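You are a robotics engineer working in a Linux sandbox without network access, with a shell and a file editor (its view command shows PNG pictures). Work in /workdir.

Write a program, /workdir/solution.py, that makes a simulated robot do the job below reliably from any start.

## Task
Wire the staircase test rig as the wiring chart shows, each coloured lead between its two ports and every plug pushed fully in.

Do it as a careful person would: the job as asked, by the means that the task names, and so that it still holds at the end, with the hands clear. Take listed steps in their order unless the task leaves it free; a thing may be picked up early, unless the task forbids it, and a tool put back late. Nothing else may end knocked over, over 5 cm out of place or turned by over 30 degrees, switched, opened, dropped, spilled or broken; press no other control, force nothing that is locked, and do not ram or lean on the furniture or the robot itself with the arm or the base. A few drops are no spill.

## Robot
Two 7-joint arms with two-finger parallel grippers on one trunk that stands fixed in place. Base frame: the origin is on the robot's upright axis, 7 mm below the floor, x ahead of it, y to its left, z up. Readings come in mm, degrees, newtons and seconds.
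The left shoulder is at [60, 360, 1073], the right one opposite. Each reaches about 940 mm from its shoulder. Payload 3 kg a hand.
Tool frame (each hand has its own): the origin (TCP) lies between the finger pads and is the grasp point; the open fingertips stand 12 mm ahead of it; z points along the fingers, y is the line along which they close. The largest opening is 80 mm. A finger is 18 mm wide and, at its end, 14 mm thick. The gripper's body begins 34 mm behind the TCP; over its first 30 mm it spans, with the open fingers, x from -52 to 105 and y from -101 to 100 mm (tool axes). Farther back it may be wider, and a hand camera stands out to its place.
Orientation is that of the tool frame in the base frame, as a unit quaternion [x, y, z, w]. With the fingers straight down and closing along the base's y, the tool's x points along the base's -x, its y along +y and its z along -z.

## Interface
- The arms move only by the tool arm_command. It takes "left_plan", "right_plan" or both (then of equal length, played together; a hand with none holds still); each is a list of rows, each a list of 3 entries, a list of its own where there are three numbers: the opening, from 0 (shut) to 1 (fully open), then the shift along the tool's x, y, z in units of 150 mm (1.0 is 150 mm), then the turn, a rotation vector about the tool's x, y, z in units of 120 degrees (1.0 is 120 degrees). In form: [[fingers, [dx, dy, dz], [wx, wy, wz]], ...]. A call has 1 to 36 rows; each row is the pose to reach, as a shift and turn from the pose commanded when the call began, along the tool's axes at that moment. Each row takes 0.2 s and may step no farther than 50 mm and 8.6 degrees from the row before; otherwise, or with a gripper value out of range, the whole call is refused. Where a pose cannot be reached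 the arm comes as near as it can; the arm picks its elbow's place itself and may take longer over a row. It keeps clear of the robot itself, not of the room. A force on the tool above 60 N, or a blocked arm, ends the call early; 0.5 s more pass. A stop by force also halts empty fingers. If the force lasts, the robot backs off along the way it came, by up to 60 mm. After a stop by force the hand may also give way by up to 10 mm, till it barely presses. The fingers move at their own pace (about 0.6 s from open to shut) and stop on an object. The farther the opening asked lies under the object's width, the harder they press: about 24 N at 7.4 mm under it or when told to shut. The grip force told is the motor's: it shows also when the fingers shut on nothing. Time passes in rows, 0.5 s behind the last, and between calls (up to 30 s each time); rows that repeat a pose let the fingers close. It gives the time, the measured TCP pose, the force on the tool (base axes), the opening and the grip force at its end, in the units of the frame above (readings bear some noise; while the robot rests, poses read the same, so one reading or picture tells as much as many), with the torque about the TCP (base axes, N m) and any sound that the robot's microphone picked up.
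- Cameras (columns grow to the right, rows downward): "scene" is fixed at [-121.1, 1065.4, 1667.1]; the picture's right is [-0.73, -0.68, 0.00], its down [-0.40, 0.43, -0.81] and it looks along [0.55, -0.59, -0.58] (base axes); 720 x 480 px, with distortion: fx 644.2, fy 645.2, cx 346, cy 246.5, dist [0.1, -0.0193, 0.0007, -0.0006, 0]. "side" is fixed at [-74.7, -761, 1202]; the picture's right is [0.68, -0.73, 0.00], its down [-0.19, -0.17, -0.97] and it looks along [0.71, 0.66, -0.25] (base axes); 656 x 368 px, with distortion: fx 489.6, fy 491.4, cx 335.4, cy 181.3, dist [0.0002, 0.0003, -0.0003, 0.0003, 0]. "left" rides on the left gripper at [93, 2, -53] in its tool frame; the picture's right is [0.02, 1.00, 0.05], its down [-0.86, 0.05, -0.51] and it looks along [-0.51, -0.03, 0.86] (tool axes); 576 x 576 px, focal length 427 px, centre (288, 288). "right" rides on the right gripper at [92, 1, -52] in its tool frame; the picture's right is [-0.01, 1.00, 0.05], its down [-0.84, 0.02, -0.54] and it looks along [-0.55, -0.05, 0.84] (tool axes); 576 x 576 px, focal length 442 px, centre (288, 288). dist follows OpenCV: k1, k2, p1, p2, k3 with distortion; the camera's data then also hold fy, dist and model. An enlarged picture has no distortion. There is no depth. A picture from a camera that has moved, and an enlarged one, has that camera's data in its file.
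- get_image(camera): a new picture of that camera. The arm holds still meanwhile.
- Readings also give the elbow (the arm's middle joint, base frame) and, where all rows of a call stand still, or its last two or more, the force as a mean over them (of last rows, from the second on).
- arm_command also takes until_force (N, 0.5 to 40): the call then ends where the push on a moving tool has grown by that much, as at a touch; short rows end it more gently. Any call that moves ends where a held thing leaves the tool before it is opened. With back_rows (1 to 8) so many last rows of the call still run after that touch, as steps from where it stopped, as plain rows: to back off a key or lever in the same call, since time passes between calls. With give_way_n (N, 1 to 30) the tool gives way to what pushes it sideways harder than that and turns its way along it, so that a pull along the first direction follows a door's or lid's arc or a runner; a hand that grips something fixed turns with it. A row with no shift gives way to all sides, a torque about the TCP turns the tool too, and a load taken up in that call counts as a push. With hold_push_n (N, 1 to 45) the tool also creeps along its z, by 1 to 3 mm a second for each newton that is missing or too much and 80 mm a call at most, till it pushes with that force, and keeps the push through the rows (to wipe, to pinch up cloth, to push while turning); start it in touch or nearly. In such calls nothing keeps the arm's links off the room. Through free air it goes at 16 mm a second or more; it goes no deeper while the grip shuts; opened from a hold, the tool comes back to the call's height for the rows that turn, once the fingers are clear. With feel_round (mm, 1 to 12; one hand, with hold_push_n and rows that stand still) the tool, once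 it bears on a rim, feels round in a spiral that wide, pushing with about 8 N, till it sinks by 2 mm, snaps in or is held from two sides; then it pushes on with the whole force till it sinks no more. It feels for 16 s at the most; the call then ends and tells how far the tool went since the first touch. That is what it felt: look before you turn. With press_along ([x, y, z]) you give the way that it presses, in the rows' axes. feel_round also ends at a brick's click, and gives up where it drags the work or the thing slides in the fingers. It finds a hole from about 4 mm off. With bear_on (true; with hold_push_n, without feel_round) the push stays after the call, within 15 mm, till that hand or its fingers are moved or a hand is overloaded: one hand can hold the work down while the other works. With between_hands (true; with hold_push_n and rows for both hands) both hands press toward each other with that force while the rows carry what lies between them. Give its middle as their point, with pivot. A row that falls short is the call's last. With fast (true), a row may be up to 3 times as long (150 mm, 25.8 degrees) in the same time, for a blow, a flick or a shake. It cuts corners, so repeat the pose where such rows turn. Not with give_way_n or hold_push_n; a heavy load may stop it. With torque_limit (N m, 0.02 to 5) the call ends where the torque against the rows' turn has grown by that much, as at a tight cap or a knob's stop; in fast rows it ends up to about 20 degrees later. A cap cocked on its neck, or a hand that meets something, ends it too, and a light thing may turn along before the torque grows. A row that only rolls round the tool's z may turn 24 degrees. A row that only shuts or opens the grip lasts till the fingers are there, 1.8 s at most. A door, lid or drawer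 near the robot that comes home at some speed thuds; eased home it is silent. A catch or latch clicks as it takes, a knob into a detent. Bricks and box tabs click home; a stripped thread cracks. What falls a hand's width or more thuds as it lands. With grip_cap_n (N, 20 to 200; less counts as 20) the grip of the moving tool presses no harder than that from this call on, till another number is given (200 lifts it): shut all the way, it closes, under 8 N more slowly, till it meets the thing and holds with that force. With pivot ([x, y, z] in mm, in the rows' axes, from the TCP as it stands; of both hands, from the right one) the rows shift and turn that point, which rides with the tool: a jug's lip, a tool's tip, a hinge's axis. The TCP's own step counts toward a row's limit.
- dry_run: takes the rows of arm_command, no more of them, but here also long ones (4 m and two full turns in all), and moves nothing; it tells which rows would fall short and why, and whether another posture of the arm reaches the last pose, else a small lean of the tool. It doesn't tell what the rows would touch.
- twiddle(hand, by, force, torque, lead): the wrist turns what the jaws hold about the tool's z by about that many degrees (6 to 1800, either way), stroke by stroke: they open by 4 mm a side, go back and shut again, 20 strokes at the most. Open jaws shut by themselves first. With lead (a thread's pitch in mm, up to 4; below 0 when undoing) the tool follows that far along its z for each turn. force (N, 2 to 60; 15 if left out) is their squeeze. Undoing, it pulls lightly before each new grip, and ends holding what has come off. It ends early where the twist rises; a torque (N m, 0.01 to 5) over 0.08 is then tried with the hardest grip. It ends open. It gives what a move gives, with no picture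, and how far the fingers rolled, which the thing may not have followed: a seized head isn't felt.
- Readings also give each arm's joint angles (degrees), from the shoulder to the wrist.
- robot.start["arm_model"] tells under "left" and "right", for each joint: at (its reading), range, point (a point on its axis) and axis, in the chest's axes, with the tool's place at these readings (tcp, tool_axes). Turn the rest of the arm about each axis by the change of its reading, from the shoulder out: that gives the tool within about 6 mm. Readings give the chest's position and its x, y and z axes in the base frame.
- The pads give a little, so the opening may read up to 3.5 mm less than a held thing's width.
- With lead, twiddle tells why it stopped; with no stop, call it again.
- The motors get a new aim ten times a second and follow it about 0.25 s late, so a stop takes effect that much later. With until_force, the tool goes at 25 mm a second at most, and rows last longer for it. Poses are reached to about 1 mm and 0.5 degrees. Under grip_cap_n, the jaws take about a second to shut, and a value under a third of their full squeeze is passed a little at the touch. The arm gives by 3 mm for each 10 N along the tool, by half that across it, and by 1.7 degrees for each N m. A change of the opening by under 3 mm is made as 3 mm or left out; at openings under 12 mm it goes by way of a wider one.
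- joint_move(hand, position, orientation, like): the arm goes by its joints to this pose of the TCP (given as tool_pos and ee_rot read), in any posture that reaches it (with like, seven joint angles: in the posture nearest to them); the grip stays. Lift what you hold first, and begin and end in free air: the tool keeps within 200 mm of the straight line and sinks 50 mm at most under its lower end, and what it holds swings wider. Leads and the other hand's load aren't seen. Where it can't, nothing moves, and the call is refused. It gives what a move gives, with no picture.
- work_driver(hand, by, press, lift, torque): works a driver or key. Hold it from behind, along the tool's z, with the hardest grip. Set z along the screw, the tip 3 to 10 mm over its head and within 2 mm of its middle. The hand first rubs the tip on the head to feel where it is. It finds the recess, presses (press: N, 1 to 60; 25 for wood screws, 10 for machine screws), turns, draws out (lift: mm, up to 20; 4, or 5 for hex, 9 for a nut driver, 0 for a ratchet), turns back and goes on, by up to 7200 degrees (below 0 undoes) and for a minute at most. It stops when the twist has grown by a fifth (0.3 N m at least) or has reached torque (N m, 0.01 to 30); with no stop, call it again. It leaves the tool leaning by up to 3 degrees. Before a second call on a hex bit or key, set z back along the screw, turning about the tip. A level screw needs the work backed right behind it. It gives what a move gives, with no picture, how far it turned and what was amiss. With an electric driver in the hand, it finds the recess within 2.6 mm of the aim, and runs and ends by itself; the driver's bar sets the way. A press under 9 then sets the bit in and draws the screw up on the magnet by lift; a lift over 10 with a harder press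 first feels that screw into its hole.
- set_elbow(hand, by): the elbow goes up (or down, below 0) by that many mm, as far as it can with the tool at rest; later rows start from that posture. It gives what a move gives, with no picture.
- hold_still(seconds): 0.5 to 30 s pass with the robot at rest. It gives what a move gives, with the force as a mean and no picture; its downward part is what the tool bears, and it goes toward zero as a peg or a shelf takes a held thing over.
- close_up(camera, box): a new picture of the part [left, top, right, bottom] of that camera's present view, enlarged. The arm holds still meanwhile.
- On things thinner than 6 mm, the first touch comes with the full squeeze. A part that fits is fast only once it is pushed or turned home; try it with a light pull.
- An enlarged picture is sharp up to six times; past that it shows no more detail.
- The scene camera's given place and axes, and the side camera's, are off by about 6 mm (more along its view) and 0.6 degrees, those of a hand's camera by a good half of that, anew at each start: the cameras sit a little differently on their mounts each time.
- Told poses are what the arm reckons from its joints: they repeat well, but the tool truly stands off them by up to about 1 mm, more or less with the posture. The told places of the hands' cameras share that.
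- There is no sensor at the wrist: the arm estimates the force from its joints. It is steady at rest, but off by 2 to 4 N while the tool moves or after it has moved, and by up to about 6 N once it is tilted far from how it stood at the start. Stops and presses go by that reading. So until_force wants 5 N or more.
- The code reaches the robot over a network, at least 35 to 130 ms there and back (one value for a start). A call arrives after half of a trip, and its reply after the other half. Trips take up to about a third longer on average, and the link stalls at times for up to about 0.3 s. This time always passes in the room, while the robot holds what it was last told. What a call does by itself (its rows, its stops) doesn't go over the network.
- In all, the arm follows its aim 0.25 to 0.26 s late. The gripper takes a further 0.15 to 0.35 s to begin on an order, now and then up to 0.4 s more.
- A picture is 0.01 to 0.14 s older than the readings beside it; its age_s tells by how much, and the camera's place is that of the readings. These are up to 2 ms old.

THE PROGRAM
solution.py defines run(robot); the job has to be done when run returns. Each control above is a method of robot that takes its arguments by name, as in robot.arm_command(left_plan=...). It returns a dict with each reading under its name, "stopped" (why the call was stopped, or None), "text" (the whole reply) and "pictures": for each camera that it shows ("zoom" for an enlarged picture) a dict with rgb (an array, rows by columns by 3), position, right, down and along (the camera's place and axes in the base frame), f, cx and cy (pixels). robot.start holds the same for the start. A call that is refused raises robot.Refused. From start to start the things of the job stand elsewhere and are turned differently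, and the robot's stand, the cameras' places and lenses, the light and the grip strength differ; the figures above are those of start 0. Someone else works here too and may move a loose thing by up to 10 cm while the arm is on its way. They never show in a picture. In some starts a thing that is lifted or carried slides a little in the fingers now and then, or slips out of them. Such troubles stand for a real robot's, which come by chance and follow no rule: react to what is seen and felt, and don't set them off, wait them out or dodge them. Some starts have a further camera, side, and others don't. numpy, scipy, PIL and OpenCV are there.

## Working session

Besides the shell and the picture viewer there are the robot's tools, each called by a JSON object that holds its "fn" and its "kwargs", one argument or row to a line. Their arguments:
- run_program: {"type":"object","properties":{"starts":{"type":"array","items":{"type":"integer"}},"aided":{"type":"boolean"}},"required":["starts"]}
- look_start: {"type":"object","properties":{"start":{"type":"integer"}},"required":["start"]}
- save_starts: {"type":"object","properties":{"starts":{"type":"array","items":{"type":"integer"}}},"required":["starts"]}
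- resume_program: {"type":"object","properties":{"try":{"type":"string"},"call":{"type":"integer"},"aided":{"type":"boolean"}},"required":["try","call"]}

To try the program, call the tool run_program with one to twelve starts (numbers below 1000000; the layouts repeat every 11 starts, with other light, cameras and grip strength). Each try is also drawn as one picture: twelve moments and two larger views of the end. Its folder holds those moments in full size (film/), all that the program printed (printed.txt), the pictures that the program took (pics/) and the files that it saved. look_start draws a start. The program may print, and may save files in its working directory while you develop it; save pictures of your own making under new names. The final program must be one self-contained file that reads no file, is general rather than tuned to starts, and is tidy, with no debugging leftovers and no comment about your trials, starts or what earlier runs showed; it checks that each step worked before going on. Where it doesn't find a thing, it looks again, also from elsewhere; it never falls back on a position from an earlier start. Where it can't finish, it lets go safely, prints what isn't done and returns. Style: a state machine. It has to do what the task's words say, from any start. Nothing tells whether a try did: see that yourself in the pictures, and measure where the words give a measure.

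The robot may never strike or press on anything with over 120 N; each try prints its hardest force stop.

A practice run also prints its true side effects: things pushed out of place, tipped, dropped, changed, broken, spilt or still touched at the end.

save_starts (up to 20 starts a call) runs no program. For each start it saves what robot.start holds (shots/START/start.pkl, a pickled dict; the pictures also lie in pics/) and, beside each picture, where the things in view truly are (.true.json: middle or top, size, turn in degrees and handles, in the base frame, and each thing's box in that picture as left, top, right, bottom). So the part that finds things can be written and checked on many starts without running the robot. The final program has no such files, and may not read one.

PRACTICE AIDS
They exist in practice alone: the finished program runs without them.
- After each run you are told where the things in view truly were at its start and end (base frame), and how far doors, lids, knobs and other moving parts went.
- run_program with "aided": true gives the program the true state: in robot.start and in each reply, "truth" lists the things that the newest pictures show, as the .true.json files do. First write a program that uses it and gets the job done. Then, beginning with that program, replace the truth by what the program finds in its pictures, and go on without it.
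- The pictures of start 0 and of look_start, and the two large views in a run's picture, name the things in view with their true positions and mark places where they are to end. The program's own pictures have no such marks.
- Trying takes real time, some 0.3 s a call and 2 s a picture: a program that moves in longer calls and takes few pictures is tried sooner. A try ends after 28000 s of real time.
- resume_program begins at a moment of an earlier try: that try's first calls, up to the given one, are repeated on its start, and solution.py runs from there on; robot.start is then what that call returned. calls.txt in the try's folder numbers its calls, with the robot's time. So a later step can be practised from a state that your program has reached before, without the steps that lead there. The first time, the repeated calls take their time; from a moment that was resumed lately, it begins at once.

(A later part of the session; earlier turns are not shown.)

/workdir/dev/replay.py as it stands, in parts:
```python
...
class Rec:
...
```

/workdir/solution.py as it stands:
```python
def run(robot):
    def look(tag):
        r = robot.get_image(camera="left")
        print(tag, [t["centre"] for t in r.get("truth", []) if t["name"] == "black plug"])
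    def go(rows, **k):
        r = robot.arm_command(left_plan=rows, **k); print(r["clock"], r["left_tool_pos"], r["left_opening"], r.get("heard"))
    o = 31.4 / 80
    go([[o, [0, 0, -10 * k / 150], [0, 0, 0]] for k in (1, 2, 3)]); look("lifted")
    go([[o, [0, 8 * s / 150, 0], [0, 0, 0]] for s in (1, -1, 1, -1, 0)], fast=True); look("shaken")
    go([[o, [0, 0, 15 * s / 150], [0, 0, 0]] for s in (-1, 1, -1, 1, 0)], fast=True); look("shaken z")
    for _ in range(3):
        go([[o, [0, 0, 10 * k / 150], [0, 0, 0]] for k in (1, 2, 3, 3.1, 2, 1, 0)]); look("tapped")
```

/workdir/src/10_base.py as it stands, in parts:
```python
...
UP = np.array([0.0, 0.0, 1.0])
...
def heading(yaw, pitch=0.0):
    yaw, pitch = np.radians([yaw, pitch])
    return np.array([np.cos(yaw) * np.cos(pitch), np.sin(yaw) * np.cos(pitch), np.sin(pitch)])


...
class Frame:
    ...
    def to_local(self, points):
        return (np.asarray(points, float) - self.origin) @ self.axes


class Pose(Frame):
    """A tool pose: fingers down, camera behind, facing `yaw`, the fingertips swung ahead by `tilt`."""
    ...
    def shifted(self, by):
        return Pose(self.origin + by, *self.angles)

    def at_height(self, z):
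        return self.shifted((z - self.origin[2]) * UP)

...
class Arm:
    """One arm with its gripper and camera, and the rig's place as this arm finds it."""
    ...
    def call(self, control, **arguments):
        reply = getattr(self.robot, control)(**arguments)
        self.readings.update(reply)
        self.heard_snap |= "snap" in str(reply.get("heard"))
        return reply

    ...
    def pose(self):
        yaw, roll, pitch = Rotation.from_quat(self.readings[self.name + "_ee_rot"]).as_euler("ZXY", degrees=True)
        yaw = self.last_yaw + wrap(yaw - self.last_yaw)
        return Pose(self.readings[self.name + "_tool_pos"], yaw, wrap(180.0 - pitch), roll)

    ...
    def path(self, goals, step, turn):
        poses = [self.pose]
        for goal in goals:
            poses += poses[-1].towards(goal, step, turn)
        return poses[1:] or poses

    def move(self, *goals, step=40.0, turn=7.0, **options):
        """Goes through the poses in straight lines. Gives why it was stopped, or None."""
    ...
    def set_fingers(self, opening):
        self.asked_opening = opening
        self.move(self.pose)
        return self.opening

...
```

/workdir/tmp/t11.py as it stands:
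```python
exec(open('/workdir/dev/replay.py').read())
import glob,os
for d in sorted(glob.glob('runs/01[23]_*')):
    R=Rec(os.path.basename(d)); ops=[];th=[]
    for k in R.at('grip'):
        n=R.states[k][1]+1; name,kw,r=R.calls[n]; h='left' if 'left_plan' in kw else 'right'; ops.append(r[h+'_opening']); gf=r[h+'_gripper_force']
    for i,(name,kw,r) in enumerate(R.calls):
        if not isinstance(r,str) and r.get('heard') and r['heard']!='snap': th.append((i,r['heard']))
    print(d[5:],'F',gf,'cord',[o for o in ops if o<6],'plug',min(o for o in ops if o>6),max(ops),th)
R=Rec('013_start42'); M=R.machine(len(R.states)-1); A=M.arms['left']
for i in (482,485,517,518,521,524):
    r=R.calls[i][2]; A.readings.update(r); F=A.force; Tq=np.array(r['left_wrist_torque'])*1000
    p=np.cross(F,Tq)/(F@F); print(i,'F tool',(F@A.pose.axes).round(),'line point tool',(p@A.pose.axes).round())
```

{"fn": "resume_program", "kwargs": {
  "try": "014_start42",
  "call": 318,
  "aided": true
}}

```text
start 42: the program ran to its end; ended at 676 s after 12 calls; force stops 0; side effects: sr black a is still touched; picture: runs/015_start42/film.png
truly, at the start (base frame, mm): brown test lead middle [819.0, 203.0, 738.0]; brown plug middle [927.0, 181.0, 741.0], turned -113.0 degrees; brown plug middle [913.0, 139.0, 741.0], turned -113.0 degrees; black test lead middle [810.0, 396.0, 738.0]; black plug middle [921.0, 393.0, 741.0], turned -103.0 degrees; black plug middle [912.0, 350.0, 741.0], turned -103.0 degrees; yellow test lead middle [788.0, 239.0, 739.0]; yellow plug middle [880.0, 295.0, 741.0], turned -76.0 degrees; yellow plug middle [901.0, 253.0, 742.0], turned -71.0 degrees; red test lead middle [686.0, -384.0, 738.0]; red plug middle [797.0, -372.0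, 741.0], turned -95.0 degrees; red plug middle [793.0, -415.0, 741.0], turned -95.0 degrees; blue test lead middle [757.0, -567.0, 738.0]; blue plug middle [850.0, -506.0, 741.0], turned -68.0 degrees; blue plug middle [866.0, -547.0, 741.0], turned -68.0 degrees; right test rig rocker middle [807.0, -161.0, 813.0], turned to -6.0 degrees (shut -6.0, open 6.0)
truly, at the end (base frame, mm): brown test lead middle [643.0, 0.0, 751.0]; black test lead middle [613.0, 88.0, 751.0]; black plug middle [614.0, 210.0, 770.0], turned -14.0 degrees; black plug middle [744.0, 92.0, 764.0], turned -89.0 degrees; yellow test lead middle [666.0, -54.0, 757.0]; yellow plug middle [748.0, -162.0, 764.0], turned -89.0 degrees; red test lead middle [686.0, -384.0, 738.0]; red plug middle [797.0, -372.0, 741.0], turned -95.0 degrees; red plug middle [793.0, -415.0, 741.0], turned -95.0 degrees; blue test lead middle [757.0, -567.0, 738.0]; blue plug middle [850.0, -506.0, 741.0], turned -68.0 degrees; blue plug middle [866.0, -547.0, 741.0], turned -68.0 degrees; left test rig rocker middle [804.0, 56.0, 813.0], turned to -6.0 degrees (shut -6.0, open 6.0); right test rig rocker middle [807.0, -161.0, 813.0], turned to -6.0 degrees (shut -6.0, open 6.0)
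truly, parts that move: right test rig rocker turns from -6 (shut) to 6 (open) degrees: -6 at the start, -6 to -6 on the way, -6 at the end; left test rig rocker turns from -6 (shut) to 6 (open) degrees: -6 at the start, -6 to -6 on the way, -6 at the end
666.6 [620.4, 200.8, 776.0] 31.5 None
lifted [[613.0, 210.0, 771.0], [744.0, 93.0, 764.0]]
668.3 [621.1, 200.6, 776.3] 31.5 None
shaken [[614.0, 210.0, 771.0], [744.0, 93.0, 764.0]]
670.0 [620.9, 200.8, 776.4] 31.5 None
shaken z [[614.0, 210.0, 771.0], [744.0, 93.0, 764.0]]
672.1 [620.9, 201.0, 776.5] 31.5 None
tapped [[614.0, 210.0, 771.0], [744.0, 92.0, 764.0]]
674.2 [620.3, 200.8, 776.2] 31.5 None
tapped [[613.0, 210.0, 771.0], [744.0, 92.0, 764.0]]
676.3 [620.9, 201.0, 776.1] 31.5 None
tapped [[614.0, 210.0, 770.0], [744.0, 92.0, 764.0]]
```

```bash
cd /workdir && (cat src/10_base.py; cat <<'E'
def run(robot):
    robot.start["pictures"] = robot.get_image(camera="left")["pictures"]
    A = Arm(robot, "left", dict(robot.start)); A.last_yaw = 76; A.asked_opening = 31.4
    def look(tag):
        r = robot.get_image(camera="left")
        print(tag, [(A.pose.to_local(t["centre"]).round().tolist(), t["tilt"]) for t in r.get("truth", []) if t["name"] == "black plug"][:1], A.force)
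    p = A.pose
    up = p.shifted(30 * UP); A.move(up, step=10); look("lifted")
    for roll in (20, -20, 35, -35):
        r = Pose(up.origin, p.yaw, 0, roll); A.move(r)
        A.move(r.shifted(-30 * UP), step=4, until_force=6); look(f"down {roll} z {A.pose.origin[2]-p.origin[2]:.1f}")
        low = A.pose
        A.move(low.shifted(-np.sign(roll) * 12 * p.axes[:, 1]), step=4); look("wiped")
        A.move(A.pose.at_height(up.origin[2]), up, step=10); look("up")
E
) > solution.py; python3 dev/log.py 010_start19 | grep -o ".\{150\}88 N" | head -2; python3 tmp/t11.py >/dev/null; python3 - <<'E'
exec(open('/workdir/dev/replay.py').read())
import glob,os
for d in sorted(glob.glob('runs/01[014]_*')+glob.glob('runs/009_*')):
    R=Rec(os.path.basename(d)); th=[i for i,(n,kw,r) in enumerate(R.calls) if not isinstance(r,str) and r.get('heard') and 'thud' in r['heard']]
    if th: print(d,th)
E
```

```text
 N (the readings are from after the stop) TROUBLE recover: the left hand did not get where it was sent | r3 the force on the tool passed its limit at 88 N
runs/009_start2 [56, 130]
runs/010_start17 [594]
runs/010_start19 [604]
runs/014_start26 [565]
runs/014_start37 [537, 596]
runs/014_start42 [323, 339, 589]
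```

{"fn": "resume_program", "kwargs": {
  "try": "014_start42",
  "call": 318,
  "aided": true
}}

```text
start 42: the program ran to its end; ended at 695 s after 31 calls; force stops 0; side effects: the hand isn't clear of sr black a; picture: runs/016_start42/film.png
truly, at the start (base frame, mm): brown test lead middle [819.0, 203.0, 738.0]; brown plug middle [927.0, 181.0, 741.0], turned -113.0 degrees; brown plug middle [913.0, 139.0, 741.0], turned -113.0 degrees; black test lead middle [810.0, 396.0, 738.0]; black plug middle [921.0, 393.0, 741.0], turned -103.0 degrees; black plug middle [912.0, 350.0, 741.0], turned -103.0 degrees; yellow test lead middle [788.0, 239.0, 739.0]; yellow plug middle [880.0, 295.0, 741.0], turned -76.0 degrees; yellow plug middle [901.0, 253.0, 742.0], turned -71.0 degrees; red test lead middle [686.0, -384.0, 738.0]; red plug middle [797.0, -372.0, 741.0], turned -95.0 degrees; red plug middle [793.0, -415.0, 741.0], turned -95.0 degrees; blue test lead middle [757.0, -567.0, 738.0]; blue plug middle [850.0, -506.0, 741.0], turned -68.0 degrees; blue plug middle [866.0, -547.0, 741.0], turned -68.0 degrees; right test rig rocker middle [807.0, -161.0, 813.0], turned to -6.0 degrees (shut -6.0, open 6.0)
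truly, at the end (base frame, mm): brown test lead middle [643.0, -1.0, 751.0]; brown plug middle [746.0, -35.0, 764.0], turned -89.0 degrees; brown plug middle [745.0, 17.0, 764.0], turned -89.0 degrees; black test lead middle [610.0, 93.0, 743.0]; black plug middle [616.0, 216.0, 741.0], turned -24.0 degrees; black plug middle [744.0, 92.0, 764.0], turned -89.0 degrees; yellow test lead middle [666.0, -54.0, 757.0]; yellow plug middle [748.0, -162.0, 764.0], turned -89.0 degrees; yellow plug middle [745.0, 55.0, 764.0], turned -89.0 degrees; red test lead middle [686.0, -384.0, 738.0]; red plug middle [797.0, -372.0, 741.0], turned -95.0 degrees; red plug middle [793.0, -415.0, 741.0], turned -95.0 degrees; blue test lead middle [757.0, -567.0, 738.0]; blue plug middle [850.0, -506.0, 741.0], turned -68.0 degrees; blue plug middle [866.0, -547.0, 741.0], turned -68.0 degrees; left test rig rocker middle [804.0, 56.0, 813.0], turned to -6.0 degrees (shut -6.0, open 6.0)
truly, parts that move: right test rig rocker turns from -6 (shut) to 6 (open) degrees: -6 at the start, -6 to -6 on the way, -6 at the end; left test rig rocker turns from -6 (shut) to 6 (open) degrees: -6 at the start, -6 to -6 on the way, -6 at the end
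lifted [([-7.0, 9.0, 6.0], 90)] [-0.4  0.7 -3.5]
down 20 z 9.4 [([-7.0, 10.0, 5.0], 90)] [1.3 1.4 0.2]
wiped [([-7.0, 9.0, 5.0], 90)] [-0.5  1.3 -0.8]
up [([-7.0, 9.0, 5.0], 90)] [ 1.6  1.2 -1. ]
down -20 z 9.4 [([-7.0, 8.0, 6.0], 90)] [ 0.6  0.3 -1.3]
wiped [([-7.0, 9.0, 6.0], 90)] [-0.8  0.5 -1. ]
up [([-8.0, 9.0, 6.0], 90)] [ 0.6  1.4 -1.2]
down 35 z 14.9 [([-14.0, -4.0, 23.0], 90)] [ 0.5  1.4 -0.7]
wiped [([-14.0, 5.0, 30.0], 90)] [ 0.8  2.4 -0.8]
up [([-14.0, 8.0, 36.0], 90)] [ 1.2  1.6 -1. ]
down -35 z 27.4 [([-13.0, 26.0, 23.0], 90)] [ 0.4 -0.1 -2.5]
wiped [([-14.0, 17.0, 29.0], 90)] [ 2.1  0.  -0.5]
up [([-14.0, 9.0, 36.0], 90)] [ 1.6  0.6 -2.3]
```

```bash
cd /workdir && (cat src/10_base.py; cat <<'E'
def run(robot):
    robot.start["pictures"] = robot.get_image(camera="left")["pictures"]
    A = Arm(robot, "left", dict(robot.start)); A.last_yaw = 76; A.asked_opening = 31.4
    z0 = A.pose.origin[2]
    def plug():
        r = robot.get_image(camera="left")
        return [t for t in r.get("truth", []) if t["name"] == "black plug"][0]
    def on(): return plug()["centre"][2] > 755
    def roll(p):
        A.move(Pose(p.origin + 35 * UP, p.yaw, 0, 35), Pose(p.origin + 35 * UP, p.yaw, 0, -35), step=10)
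    def wipe(tilt):
        def f(p):
            r = Pose(p.origin + 25 * UP, p.yaw, tilt); A.move(r); A.move(r.shifted(-30 * UP), step=4, until_force=6); low = A.pose.shifted(UP)
            A.move(low, low.shifted(8 * p.axes[:, 1]), low.shifted(-8 * p.axes[:, 1]), low, step=4)
        return f
    def yaw(p): A.move(*[Pose(p.origin + 20 * UP, p.yaw + d) for d in (0, 50, -50, 0)], step=10)
    def shake(p):
        A.call("arm_command", left_plan=[[31.4 / 80, [0, 40 * s / 150, 0], [0, 0, 0]] for s in (1, -1, 1, -1, 0)], fast=True)
    for name, f in (("roll", roll), ("wipe-25", wipe(-25)), ("wipe30", wipe(30)), ("yaw", yaw), ("shake", shake)):
        p = A.pose; up = p.shifted(30 * UP); A.move(up, step=10); a = on()
        if a: f(p); A.move(A.pose.at_height(up.origin[2]), up, step=10)
        b = on(); t = plug(); print(name, a, b, t["centre"], t["yaw"])
        if not b:
            y = t["yaw"] + 90; p = Pose(np.r_[t["centre"][:2], z0] - 6 * heading(y), y); A.move(p.shifted(30 * UP))
        A.move(p, step=5); A.set_fingers(0.0); A.move(p.shifted(15 * UP), p.shifted(15 * UP + 10 * heading(p.yaw)), p.shifted(15 * UP), p, step=5); A.set_fingers(31.4)
E
) > solution.py
```

```text
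(no output)
```

{"fn": "resume_program", "kwargs": {
  "try": "014_start42",
  "call": 318,
  "aided": true
}}

```text
start 42: the program ran to its end; ended at 718 s after 47 calls; force stops 0; side effects: sr black a is still touched; picture: runs/017_start42/film.png
truly, at the start (base frame, mm): brown test lead middle [819.0, 203.0, 738.0]; brown plug middle [927.0, 181.0, 741.0], turned -113.0 degrees; brown plug middle [913.0, 139.0, 741.0], turned -113.0 degrees; black test lead middle [810.0, 396.0, 738.0]; black plug middle [921.0, 393.0, 741.0], turned -103.0 degrees; black plug middle [912.0, 350.0, 741.0], turned -103.0 degrees; yellow test lead middle [788.0, 239.0, 739.0]; yellow plug middle [880.0, 295.0, 741.0], turned -76.0 degrees; yellow plug middle [901.0, 253.0, 742.0], turned -71.0 degrees; red test lead middle [686.0, -384.0, 738.0]; red plug middle [797.0, -372.0, 741.0], turned -95.0 degrees; red plug middle [793.0, -415.0, 741.0], turned -95.0 degrees; blue test lead middle [757.0, -567.0, 738.0]; blue plug middle [850.0, -506.0, 741.0], turned -68.0 degrees; blue plug middle [866.0, -547.0, 741.0], turned -68.0 degrees; right test rig rocker middle [807.0, -161.0, 813.0], turned to -6.0 degrees (shut -6.0, open 6.0)
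truly, at the end (base frame, mm): brown test lead middle [643.0, 0.0, 751.0]; brown plug middle [746.0, -35.0, 764.0], turned -89.0 degrees; brown plug middle [745.0, 17.0, 764.0], turned -89.0 degrees; black test lead middle [610.0, 87.0, 743.0]; black plug middle [615.0, 208.0, 742.0], turned -24.0 degrees; black plug middle [744.0, 92.0, 764.0], turned -89.0 degrees; yellow test lead middle [666.0, -54.0, 757.0]; yellow plug middle [748.0, -162.0, 764.0], turned -89.0 degrees; yellow plug middle [745.0, 55.0, 764.0], turned -89.0 degrees; red test lead middle [686.0, -384.0, 738.0]; red plug middle [797.0, -372.0, 741.0], turned -95.0 degrees; red plug middle [793.0, -415.0, 741.0], turned -95.0 degrees; blue test lead middle [757.0, -567.0, 738.0]; blue plug middle [850.0, -506.0, 741.0], turned -68.0 degrees; blue plug middle [866.0, -547.0, 741.0], turned -68.0 degrees; left test rig rocker middle [804.0, 56.0, 813.0], turned to -6.0 degrees (shut -6.0, open 6.0)
truly, parts that move: right test rig rocker turns from -6 (shut) to 6 (open) degrees: -6 at the start, -6 to -6 on the way, -6 at the end; left test rig rocker turns from -6 (shut) to 6 (open) degrees: -6 at the start, -6 to -6 on the way, -6 at the end
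roll True True [614.0, 208.0, 770.0] -15.0
wipe-25 False False [623.0, 206.0, 741.0] -18.0
wipe30 False False [623.0, 206.0, 741.0] -19.0
yaw False False [624.0, 206.0, 741.0] -21.0
shake False False [624.0, 205.0, 741.0] -23.0
```

```bash
cd /workdir && wc -l src/*.py dev/tail.py && cat dev/build.sh && cat src/10_base.py
```

```text
  290 src/10_base.py
  118 src/20_rig.py
   41 src/25_chart.py
  296 src/30_see.py
  309 src/40_plan.py
  479 src/50_machine.py
   80 dev/tail.py
 1613 total
#!/bin/bash
# usage: build.sh [final] | build.sh "python options"
cd /workdir
if [ "$1" = final ]; then cat src/*.py > solution.py; else (cat src/*.py; sed "s/^#OPTIONS/$1/" dev/tail.py) > solution.py; fi
python3 -m pyflakes solution.py 2>/dev/null; python3 -c "import ast;ast.parse(open('solution.py').read())"; wc -l solution.py
import itertools

import cv2
import numpy as np
from scipy import ndimage, optimize
from scipy.spatial.transform import Rotation

SIDE = {"left": 1, "right": -1}
OTHER = {"left": "right", "right": "left"}
UP = np.array([0.0, 0.0, 1.0])

# The robot (mm, degrees).
SHOULDER = np.array([60.0, 360.0, 1073.0])
FULL_OPENING, EMPTY_GRIP = 80.0, 0.35
FINGER_TIP, FINGER_HALF_WIDTH, FINGER_THICKNESS = 12.0, 9.0, 14.0
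WRIST_BACK, WRIST_ASIDE, WRIST_REACH = 207.0, 88.0, 695.0
TWIST_MIDDLE, TWIST_REACH = -45.0, 150.0

# The rig at scale 1. Its frame: origin amid the ports, x into the face, y to the left, z up.
PORT_Y = np.array([191.0, 153.0, 115.0, 63.7, 25.7, -25.7, -63.7, -101.7, -153.0, -191.0])
PORT_HEIGHT = 29.0
DISC_RADIUS = 7.3
RING_RADII = (2.3, 2.9)
RIG_DEPTH, RIG_HALF_LENGTH = 88.0, 223.0
RIG_HEIGHT, ROCKER_HEIGHT, BRACKET_HEIGHT = 70.0, 88.0, 8.0
BENCH_GUESS = 740.0

# How far the chart's stand reaches in front of its row of dots, and beyond the row's ends.
CHART_FRONT, CHART_SIDE = 115.0, 55.0

# A lead at scale 1. A plug's frame: origin where the pin leaves the body, x along the pin.
PIN, BODY, BOOT = 15.0, 29.4, 10.5
HALF_BODY, BODY_ROUNDING, BOOT_RADII, CORD_RADIUS = 6.0, 2.4, (4.2, 2.6), 1.8
CORD_LENGTH = 330.0

# What a pixel or a cell of the bench map shows: a lead's colour (its index) or one of the rest.
COLOURS = ("brown", "black", "yellow", "red", "blue")
BROWN, BLACK, YELLOW, RED, BLUE, FREE, BLOCKED, UNSEEN = range(8)


class Trouble(Exception):
    """A step did not work out."""


def heading(yaw, pitch=0.0):
    yaw, pitch = np.radians([yaw, pitch])
    return np.array([np.cos(yaw) * np.cos(pitch), np.sin(yaw) * np.cos(pitch), np.sin(pitch)])


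def yaw_of(vector):
    return float(np.degrees(np.arctan2(vector[1], vector[0])))


def wrap(angle):
    return (angle + 180.0) % 360.0 - 180.0


def apart(a, b):
    """The distance seen from above."""
    return float(np.hypot(a[0] - b[0], a[1] - b[1]))


def box(*ranges):
    """The corners of a box, or the points of a grid."""
    return np.array(list(itertools.product(*ranges)), float)


def disc_kernel(radius):
    size = 2 * int(round(radius)) + 1
    return cv2.getStructuringElement(cv2.MORPH_ELLIPSE, (size, size))


def grown(mask, radius):
    return cv2.dilate(mask.astype(np.uint8), disc_kernel(radius)) > 0


def distance_to(mask):
    return cv2.distanceTransform((~mask).astype(np.uint8), cv2.DIST_L2, 5)


class Frame:
    """A place and three axes (the columns of a matrix) in the base frame."""

    def __init__(self, origin, axes):
        self.origin = np.array(origin, float)
        self.axes = np.array(axes, float)

    @staticmethod
    def pointing(origin, yaw, pitch=0.0):
        return Frame(origin, Rotation.from_euler("ZY", [yaw, -pitch], degrees=True).as_matrix())

    @property
    def bearing(self):
        return yaw_of(self.axes[:, 0])

    def to_base(self, local):
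        return self.origin + np.asarray(local, float) @ self.axes.T

    def to_local(self, points):
        return (np.asarray(points, float) - self.origin) @ self.axes


class Pose(Frame):
    """A tool pose: fingers down, camera behind, facing `yaw`, the fingertips swung ahead by `tilt`."""

    def __init__(self, origin, yaw, tilt=0.0, roll=0.0):
        turn = Rotation.from_euler("ZXY", [yaw, roll, 180.0 - tilt], degrees=True)
        super().__init__(origin, turn.as_matrix())
        self.yaw, self.tilt, self.roll = yaw, tilt, roll

    @property
    def angles(self):
        return np.array([self.yaw, self.tilt, self.roll])

    def shifted(self, by):
        return Pose(self.origin + by, *self.angles)

    def at_height(self, z):
        return self.shifted((z - self.origin[2]) * UP)

    def towards(self, goal, step, turn=8.0):
        """Evenly spaced poses up to the goal."""
        shift, swing = goal.origin - self.origin, goal.angles - self.angles
        count = int(np.ceil(max(np.linalg.norm(shift) / step, np.linalg.norm(swing) / turn)))
        return [Pose(self.origin + shift * k / count, *(self.angles + swing * k / count))
                for k in range(1, count + 1)]


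class Picture(Frame):
    """A hand camera's picture; `mount` corrects the told place (mm) and axes (degrees)."""

    def __init__(self, data, mount):
        told = np.column_stack([data["right"], data["down"], data["along"]])
        super().__init__(data["position"] + told @ mount[:3],
                         told @ Rotation.from_rotvec(mount[3:], degrees=True).as_matrix())
        self.data, self.rgb, self.f = data, data["rgb"], data["f"]
        self.centre = np.array([data["cx"], data["cy"]]) - 0.5

    def project(self, points):
        local = self.to_local(points)
        return self.centre + self.f * local[..., :2] / np.maximum(local[..., 2:], 1.0)

    def rays(self, pixels):
        return (np.asarray(pixels, float) - self.centre) / self.f @ self.axes[:, :2].T + self.axes[:, 2]

    def on_plane(self, pixels, point, normal=UP):
        rays = self.rays(pixels)
        return self.origin + rays * ((point - self.origin) @ normal / (rays @ normal))[..., None]

    def resample(self, image, points, outside=0):
        """The image's values at a grid of points in space."""
        pixels = np.clip(self.project(points), -1e4, 1e4).astype(np.float32)
        return cv2.remap(image, pixels, None, cv2.INTER_LINEAR, borderValue=outside)

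    def covering(self, *solids):
        """A mask of the pixels that convex solids, given by their corners, cover."""
        mask = np.zeros(self.rgb.shape[:2], np.uint8)
        for corners in solids:
            ahead = self.to_local(corners)[:, 2] > 10
            if not ahead.all():
                corners = np.concatenate([np.linspace(a, b, 30) for a, b in itertools.combinations(corners, 2)])
                corners = corners[self.to_local(corners)[:, 2] > 10]
            if len(corners):
                cv2.fillConvexPoly(mask, cv2.convexHull(self.project(corners).round().astype(np.int32)), 1)
        return mask > 0

    def grey(self):
        return self.rgb.astype(np.float32).mean(axis=2)


class Arm:
    """One arm with its gripper and camera, and the rig's place as this arm finds it."""

    def __init__(self, robot, name, readings):
        self.robot, self.name, self.readings = robot, name, readings
        self.side = SIDE[name]
        self.shoulder = SHOULDER * [1, self.side, 1]
        self.rig, self.mount = None, np.zeros(6)
        self.asked_opening = FULL_OPENING
        self.last_yaw = 0.0
        self.port_offset = np.zeros(2)
        self.heard_snap = False
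        self.first_picture, self.first_pose = robot.start["pictures"][name], self.pose

    def call(self, control, **arguments):
        reply = getattr(self.robot, control)(**arguments)
        self.readings.update(reply)
        self.heard_snap |= "snap" in str(reply.get("heard"))
        return reply

    @property
    def opening(self):
        return self.readings[self.name + "_opening"]

    @property
    def force(self):
        return np.array(self.readings[self.name + "_wrist_force"])

    @property
    def pose(self):
        yaw, roll, pitch = Rotation.from_quat(self.readings[self.name + "_ee_rot"]).as_euler("ZXY", degrees=True)
        yaw = self.last_yaw + wrap(yaw - self.last_yaw)
        return Pose(self.readings[self.name + "_tool_pos"], yaw, wrap(180.0 - pitch), roll)

    def unwound(self, origin, yaw):
        """The same yaw, counted from the middle of the last joint's range."""
        middle = yaw_of(origin - self.shoulder) + self.side * TWIST_MIDDLE
        return middle + wrap(yaw - middle)

    def reaches(self, pose):
        x, y, z = pose.to_local(self.shoulder)
        twist = self.side * (pose.yaw - yaw_of(pose.origin - self.shoulder))
        return (np.hypot(np.hypot(x, y) - WRIST_ASIDE, z + WRIST_BACK) < WRIST_REACH
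                and abs(twist - TWIST_MIDDLE) < TWIST_REACH)

    def is_at(self, pose):
        turn = Rotation.from_matrix(self.pose.axes.T @ pose.axes).magnitude()
        return np.linalg.norm(self.pose.origin - pose.origin) < 5 and np.degrees(turn) < 3

    def rows(self, poses):
        here = self.pose
        return [[self.asked_opening / FULL_OPENING, (here.to_local(pose.origin) / 150.0).tolist(),
                 (Rotation.from_matrix(here.axes.T @ pose.axes).as_rotvec(degrees=True) / 120.0).tolist()]
                for pose in poses]

    def path(self, goals, step, turn):
        poses = [self.pose]
        for goal in goals:
            poses += poses[-1].towards(goal, step, turn)
        return poses[1:] or poses

    def move(self, *goals, step=40.0, turn=7.0, **options):
        """Goes through the poses in straight lines. Gives why it was stopped, or None."""
        poses = self.path(goals, step, turn)
        for first in range(0, len(poses), 36):
            part = poses[first:first + 36]
            reply = self.call("arm_command", **{self.name + "_plan": self.rows(part)}, **options)
            here = self.pose
            self.last_yaw = min(part, key=lambda pose: abs(wrap(pose.yaw - here.yaw))).yaw
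            if reply["stopped"]:
                return reply["stopped"]
        return None

    def can_follow(self, *goals):
        reply = self.robot.dry_run(**{self.name + "_plan": self.rows(self.path(goals, 150.0, 30.0)[:36])})
        return "fall short" not in reply["text"]

    def set_fingers(self, opening):
        self.asked_opening = opening
        self.move(self.pose)
        return self.opening

    def view_from(self, pose):
        """The camera's geometry with the tool at that pose."""
        data = dict(self.first_picture)
        data["position"] = pose.to_base(self.first_pose.to_local(data["position"]))
        for axis in ("right", "down", "along"):
            data[axis] = pose.axes @ self.first_pose.axes.T @ data[axis]
        return Picture(data, self.mount)

    def viewpoint(self, eye, target, below=0.0):
        """The pose whose camera, at `eye`, has the target `below` degrees under the picture's middle."""
        upright = self.view_from(Pose(np.zeros(3), 0.0))
        lean = np.degrees(np.arctan2(upright.axes[0, 2], -upright.axes[2, 2]))
        sight = np.asarray(target, float) - eye
        pose = Pose(eye, yaw_of(sight), np.degrees(np.arctan2(np.hypot(*sight[:2]), -sight[2])) - lean - below)
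        return pose.shifted(eye - self.view_from(pose).origin)

    def look(self):
        return Picture(self.call("get_image", camera=self.name)["pictures"][self.name], self.mount)

    def look_closer(self, point, radius):
        """An enlarged picture of what lies within `radius` of a point."""
        view = self.view_from(self.pose)
        size = view.rgb.shape[0]
        half = int(np.clip(view.f * radius / view.to_local(point)[2], size / 12, size / 2))
        col, row = np.clip(view.project(point), half, size - half).astype(int).tolist()
        reply = self.call("close_up", camera=self.name, box=[col - half, row - half, col + half, row + half])
        return Picture(reply["pictures"]["zoom"], self.mount)

    def fingers(self, margin):
        """Convex solids round the fingers as they stand."""
        inner, wide = self.opening / 2 - margin, FINGER_HALF_WIDTH + margin
        outer = self.opening / 2 + FINGER_THICKNESS + margin
        tip = box((-wide, wide), (inner, outer), (-10, FINGER_TIP + margin))
        root = np.vstack([box((-wide, wide), (inner, outer), [-5]),
                          box((-wide - 2, wide + 2), (inner, outer + 13), (-20, -45))])
        return [self.pose.to_base(solid * [1, side, 1]) for solid in (tip, root) for side in (1, -1)]
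```

```bash
cd /workdir && cat src/40_plan.py
```

```text
# Points on the hand's underside, front and back, on its camera and on its fingers (tool frame).
HAND = np.vstack([
    box(np.linspace(-22, 22, 6), np.linspace(-102, 102, 26), [-34]),
    box((-42, -32, 32, 42), np.linspace(-102, 102, 26), [-37]),
    box((-52, 52), np.linspace(-102, 102, 26), (-42, -60, -80, -110)),
    box((65, 80, 100), (-22, 0, 22), [-42]),
    box([118], (-22, 0, 22), (-66, -100)),
    box((-11, 11), (-39, 39), [-20]),
    box((-9, 9), (-26, -12, 12, 26), [FINGER_TIP])])

# Ways to grip, the best first: the hand's turn against the plug or the cord, and its tilt.
WAYS_TO_PLUG_IN = list(itertools.product((0, 15, -15, 30, -30), (18, 13)))
WAYS_TO_MOVE = [(skew + turn, tilt) for skew in (0, 25, -25) for tilt in (0, 25, -25, -40) for turn in (0, 180)]
GRIP_BACK = 17.0
NUDGE = 36.0

# A cord keeps a bend in its middle; this is how far each boot lies from that bend.
LEG = 150.0


def touch_height(tilt):
    """The TCP's height when the fingertips touch the bench."""
    return FINGER_TIP * np.cos(np.radians(tilt)) + FINGER_HALF_WIDTH * abs(np.sin(np.radians(tilt))) + 0.5


def middle_of(plug):
    return plug.to_base([-BODY / 2, 0, 0])


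def boot_of(plug):
    return plug.to_base([-BODY - BOOT, 0, 0])


def plug_with_boot_at(place, yaw):
    return Frame.pointing(place + (BODY + BOOT) * heading(yaw), yaw)


def towed(plug, point, target):
    """Where a plug comes to lie when its cord is drawn from that point to the target."""
    boot = boot_of(plug)
    pull, line = max(apart(boot, target) - apart(boot, point), 0.0), yaw_of(boot - target)
    return plug_with_boot_at(boot - pull * heading(line), line + wrap(plug.bearing - line) * np.exp(-pull / 40))


class Job:
    """A grip on a lead that lies on the bench, or with no width a touch from above.

    With a route, it only serves to move the lead along that.
    """

    def __init__(self, colour, arm, pose, width, plug):
        self.colour, self.arm, self.pose, self.width, self.plug = colour, arm, pose, width, plug
        self.opening = self.route = None


class Hold:
    """How a plug sits in the fingers: its place in the tool frame, and the tilt that makes it level."""

    def __init__(self, pose, plug):
        self.place = pose.to_local(plug.origin) * [1, 0, 1]
        x, _, z = plug.axes[:, 0] @ pose.axes
        self.tilt = float(np.degrees(np.arctan2(z, -x)))

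    @staticmethod
    def after_grip(pose, plug):
        """The closing fingers turn a lying plug into line with them."""
        return Hold(pose, Frame.pointing(plug.to_base([-GRIP_BACK, 0, 0]) + GRIP_BACK * heading(pose.yaw), pose.yaw))

    def pose_for(self, origin, yaw):
        """The tool pose that has the plug level at that place."""
        pose = Pose(origin, yaw, self.tilt)
        return pose.shifted(-pose.axes @ self.place)

    def plug_at(self, pose):
        return Frame.pointing(pose.to_base(self.place), pose.yaw, pose.tilt - self.tilt)


class Planner:
    """Finds grips and ways that are clear on the bench map."""

    def __init__(self, bench_map, arms):
        self.map, self.rig, self.arms = bench_map, bench_map.rig, arms
        self.failed_grips = []

    def nearest_first(self, point):
        return sorted(self.arms, key=lambda arm: np.linalg.norm(arm.shoulder - point))

    def arms_for(self, port):
        """The arms that reach a port with a plug, the nearer one first."""
        pose = Pose(self.rig.seat(port).to_base([-GRIP_BACK, 0, 8]), self.rig.yaw, WAYS_TO_PLUG_IN[0][1])
        near, far = self.nearest_first(pose.origin)
        return [near, far] if far.reaches(pose) else [near]

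    # Grips.

    def fits(self, arm, pose):
        return arm.reaches(pose) and self.map.clears(pose.to_base(HAND))

    def hand_poses(self, point, along, ways, arms):
        """The poses with the fingertips on the bench at a point, in which a hand has room."""
        for (turn, tilt), arm in itertools.product(ways, arms):
            place = point - heading(along + turn) * FINGER_TIP * np.sin(np.radians(tilt))
            place[2] = arm.rig.bench + touch_height(tilt)
            pose = Pose(place, arm.unwound(place, along + turn), tilt)
            if self.fits(arm, pose):
                yield arm, pose

    def has_room(self, plug, arms):
        """Whether one of the hands has room to take a plug squarely, whatever lies beside it on the bench."""
        return any(self.hand_poses(plug.to_base([-GRIP_BACK, 0, 0]), plug.bearing, WAYS_TO_PLUG_IN[:1], arms))

    def finger_room(self, pose, opening):
        across = opening / 2 + np.linspace(0, FINGER_THICKNESS, 8)
        tips = box(np.linspace(-FINGER_HALF_WIDTH, FINGER_HALF_WIDTH, 10), np.r_[across, -across], (FINGER_TIP, 2))
        return self.map.room[self.map.index(pose.to_base(tips))].min()

    def has_failed(self, pose):
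        return any(apart(failed.origin, pose.origin) < 6 and np.abs(failed.angles - pose.angles).max() < 4.5
                   for failed in self.failed_grips)

    def grips(self, colour, point, along, ways, arms, plug=None):
        """The grips on a plug, or else on a cord, whose fingers come down on bare bench."""
        for arm, pose in self.hand_poses(point, along, ways, arms):
            job = Job(colour, arm, pose, 2 * (HALF_BODY if plug else CORD_RADIUS), plug)
            skew = np.radians(pose.yaw - along)
            span = (job.width + 2 * FINGER_HALF_WIDTH * abs(np.sin(skew))) / abs(np.cos(skew))
            room, job.opening = max((self.finger_room(pose, span + play), span + play) for play in (5, 7, 9, 11, 14))
            if room >= 2.0 and not self.has_failed(pose):
                yield job

    def plug_grips(self, colour, plug, ways, arms):
        return self.grips(colour, plug.to_base([-GRIP_BACK, 0, 0]), plug.bearing, ways, arms, plug)

    def cord_grips(self, colour, cord, k):
        return self.grips(colour, cord[k], yaw_of(cord[k - 2] - cord[k + 2]), WAYS_TO_MOVE, self.nearest_first(cord[k]))

    def take(self, colour, plug, port):
        """A grip with which the plug can be put into the port, or None."""
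        arms = self.arms_for(port)
        for job in self.plug_grips(colour, plug, WAYS_TO_PLUG_IN, arms):
            seated = Hold.after_grip(job.pose, plug).pose_for(self.rig.ports[port], self.rig.yaw)
            if job.arm is arms[0] or job.arm.reaches(seated):
                return job
        return None

    # Ways.

    def route(self, arm, poses, heights, load=np.zeros((0, 3))):
        """The poses at the first of the heights at which the way through them is clear, or None."""
        points = np.vstack([HAND, load])
        for height in heights:
            lifted = [pose.at_height(arm.rig.bench + height) for pose in poses]
            way = (pose for here, there in zip(lifted, lifted[1:]) for pose in here.towards(there, 8.0, 5.0))
            if all(arm.reaches(pose) and self.map.clears(pose.to_base(points)) for pose in way):
                return lifted
        return None

    def carry_route(self, arm, hold, goal):
        """The way of a held plug round the rig's front corner to above the goal, or None."""
        start = arm.pose
        _, y, _ = self.rig.to_local(start.origin)
        end = self.rig.half_length + 45
        corner = [Pose(self.rig.spot(-85, np.sign(y) * end), *goal.angles)] if abs(y) > end else []
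        plug = hold.plug_at(start).to_base(box(np.linspace(-BODY, PIN, 7), (-7, 7), [-HALF_BODY]))
        routes = (self.route(arm, [start, *between, goal], (60, 75, 95, 130), start.to_local(plug))
                  for between in (corner, []))
        return next(filter(None, routes), None)

    def best_move(self, colour, options):
        """Of (worth, grip, the pose in which to let go), the best one that has a clear way; or None."""
        between_leads = self.map.room_for(colour, leads_only=True)
        for _, job, goal in sorted(options, key=lambda option: -option[0])[:400]:
            line = np.linspace(job.pose.origin, goal.origin, 40)
            over_hanging_cords = np.any(self.rig.faces(line) & (between_leads[self.map.index(line)] < 20))
            heights = touch_height(goal.tilt) + np.array([55] if over_hanging_cords else [15, 35])
            job.route = self.fits(job.arm, goal) and self.route(job.arm, [job.pose, goal], heights)
            if job.route:
                return job
        return None

    # Moving a lead to where it can be taken.

    def ease(self, plug, arms, room):
        """From 0 to 1: how surely one of the hands could take a plug that came to lie about there."""
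        free = np.clip((room[self.map.index(middle_of(plug))] - 18) / 30, 0, 1)
        if not (free and self.has_room(plug, arms)):
            return 0.0
        variants = [Frame.pointing(plug.to_base([ahead, aside, 0]), plug.bearing + turn)
                    for ahead, aside, turn in ((25, 0, 0), (5, 20, 20), (5, -20, -20))]
        return free * (1 + sum(self.has_room(variant, arms) for variant in variants)) / 4

    def places_for(self, colour, plug, port, anchor):
        """Where a plug could be laid so as to be taken for its port, as (worth, the plug there).

        A plug that is let go swings into line with its cord, so each place comes with the turn that the cord favours.
        """
        mate = anchor or next((other for other in self.map.plugs[colour] if other is not plug), plug)
        bend = (boot_of(plug) + boot_of(mate) - LEG * (plug.axes[:, 0] + mate.axes[:, 0])) / 2
        bend_side = anchor.to_base([-BODY - BOOT - LEG, 0, 0]) if anchor else bend
        mate_line = mate.to_base(box(range(-100, 16, 10), [0], [0]))
        room, arms, places = self.map.room_for(colour), self.arms_for(port), []
        for x, y in box(range(-160, 101, 20), range(-560, 561, 20)):
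            boot = self.rig.spot(x, y, HALF_BODY)
            span = apart(boot, boot_of(mate))
            if span < 55 or apart(boot, plug.origin) > 480 or anchor and span > 1.75 * LEG:
                continue
            splay = np.degrees(np.arccos(min(span / LEG / 2, 1)))
            yaw = min(yaw_of(boot - boot_of(mate)) + np.array([splay, -splay]),
                      key=lambda yaw: apart(boot - LEG * heading(yaw), bend_side))
            laid, new_bend = plug_with_boot_at(boot, yaw), boot - LEG * heading(yaw)
            if self.rig.distance(new_bend) < 20 or np.linalg.norm(mate_line - middle_of(laid), axis=1).min() < 50:
                continue
            ease = self.ease(laid, arms, room)
            if ease:
                effort = (apart(boot, boot_of(plug)) + apart(new_bend, bend)) / CORD_LENGTH
                places.append((3 * ease - 2 * self.rig.faces(boot) - effort, laid))
        return sorted(places, key=lambda place: -place[0])[:60]

    def shift(self, colour, plug, port, anchor):
        """A job that lays one plug elsewhere, holding it or the stiff piece of cord behind it; or None."""
        cord = self.map.trace(colour, plug, 80.0)
        holds = [(0, self.plug_grips(colour, plug, WAYS_TO_MOVE, self.nearest_first(plug.origin)))]
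        holds += [(k, self.cord_grips(colour, cord, k)) for k in range(3, len(cord) - 2, 2)]
        jobs = [(k, job) for k, grips in holds for job in itertools.islice(grips, 4)][:16]
        options = []
        for (k, job), (worth, laid) in itertools.product(jobs, self.places_for(colour, plug, port, anchor) if jobs else []):
            turn = wrap(laid.bearing - plug.bearing)
            goal = Pose(laid.to_base(plug.to_local(job.pose.origin)), job.pose.yaw + turn, job.pose.tilt)
            if apart(laid.origin, plug.origin) > 25 + 2 * k:
                options.append((worth - 0.05 * k - 0.003 * abs(turn) - 0.005 * abs(job.pose.tilt), job, goal))
        return self.best_move(colour, options)

    def nudge(self, colour, plug):
        """A job that slides a plug aside under the shut fingers, away from what lies against it; or None."""
        for side in (1, -1):
            away = side * plug.axes[:, 1]
            lane = middle_of(plug) + np.outer([-NUDGE / 2, 20, NUDGE, NUDGE + 15], away)
            crowded, *ahead = self.map.room[self.map.index(lane)]
            if crowded > 9 or min(ahead) < 9 or not self.has_room(Frame(plug.origin + NUDGE * away, plug.axes), self.arms):
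                continue
            point = middle_of(plug) + (FINGER_THICKNESS - 4.5) * away
            for arm, pose in self.hand_poses(point, plug.bearing, [(0, 0), (180, 0)], self.nearest_first(point)):
                job = Job(colour, arm, pose.shifted(2 * HALF_BODY * UP), 0.0, plug)
                job.opening, job.route = 0.0, [job.pose.shifted(NUDGE * away)]
                if self.fits(arm, job.route[0]) and not self.has_failed(job.pose):
                    return job
        return None

    def haul(self, colour, plug, anchor):
        """A job that draws the loose end of a plugged-in lead out into the open, as far as its cord allows; or None."""
        length, room, options = CORD_LENGTH * self.rig.scale, self.map.room_for(colour), []
        cord = self.map.trace(colour, plug, length - 90)
        for k in range(4, len(cord) - 2, 2):
            grips = itertools.islice(self.cord_grips(colour, cord, k), 1)
            for job, way in itertools.product(grips, range(100, 261, 16)):
                target = boot_of(anchor) + 0.88 * (length - 4 * k) * heading(self.rig.yaw + way)
                goal = job.pose.shifted((target - job.pose.origin) * [1, 1, 0])
                pull = apart(boot_of(plug), target) - apart(boot_of(plug), cord[k])
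                clear = min(room[self.map.index(target)], 60)
                if pull > 20 and clear > 15:
                    options.append((min(pull, 150) / 50 + clear / 30 - self.rig.faces(target), job, goal))
        return self.best_move(colour, options)

    def tow_grips(self, colour):
        """The best few grips to tow a loose lead by, as (flaw, grip). It is best held squarely in its bend."""
        middle, grips = CORD_LENGTH * self.rig.scale / 2, []
        ends = np.mean([boot_of(plug) for plug in self.map.plugs[colour]], axis=0)
        for plug in self.map.plugs[colour]:
            cord = self.map.trace(colour, plug, middle + 24)
            for k in range(4, len(cord) - 2):
                for job in itertools.islice(self.cord_grips(colour, cord, k), 1):
                    slant = abs(heading(job.pose.yaw) @ heading(yaw_of(ends - cord[k])))
                    flaw = abs(4 * k - middle) / 60 + 1.5 * slant
                    grips.append((flaw + abs(job.opening - 17.6) / 30 + abs(job.pose.tilt) / 200, job))
        return sorted(grips, key=lambda grip: grip[0])[:9:3]

    def tow(self, colour, port):
        """A job that draws a loose lead by its cord till its plugs are easy to take, or None."""
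        plugs, rig = self.map.plugs[colour], self.rig
        ends = np.mean([boot_of(plug) for plug in plugs], axis=0)
        room, between_leads = self.map.room_for(colour), self.map.room_for(colour, leads_only=True)
        spots, options = box(range(-225, 50, 30), range(-630, 631, 30)), []
        for (flaw, job), (x, y) in itertools.product(self.tow_grips(colour), spots):
            point = job.pose.origin
            target = rig.spot(x, y, point[2] - rig.bench)
            pull = apart(ends, target) - apart(ends, point)
            swing = wrap(yaw_of(ends - target) - yaw_of(ends - point))
            bend = target - (LEG - apart(ends, point)) * heading(yaw_of(ends - target))
            if pull < 30 or abs(swing) > 80 or apart(point, target) > 340 or rig.to_local(bend)[0] < -240:
                continue
            moved = [towed(plug, point, target) for plug in plugs]
            trails = np.array([np.linspace(boot_of(plug), target, 40) for plug in plugs])
            if np.any(rig.distance(trails) < np.minimum(rig.distance(trails[:, :1]), 30) - 5):
                continue
            first = max(self.ease(plug, self.arms_for(port), room) for plug in moved)
            if not first:
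                continue
            lie = np.linspace(target, np.mean([plug.origin for plug in moved], axis=0), 20)
            spacing = abs((boot_of(plugs[0]) - boot_of(plugs[-1])) @ heading(yaw_of(ends - target) + 90))
            worth = (2 * first + min(self.ease(plug, self.arms, room) for plug in moved)
                     + min(between_leads[self.map.index(lie)].min(), 45) / 30
                     + min(abs(rig.to_local(lie)[:, 1]).min(), 400) / 150
                     - max(36 - spacing, 0) * np.exp(-pull / 120) / 12 * (len(plugs) - 1))
            effort = (flaw + apart(point, target) / 400 + abs(swing) / 100
                      + 2 * np.mean(between_leads[self.map.index(trails)] < 8))
            options.append((worth - effort, job, Pose(target, job.pose.yaw + swing, job.pose.tilt)))
        return self.best_move(colour, options)
```

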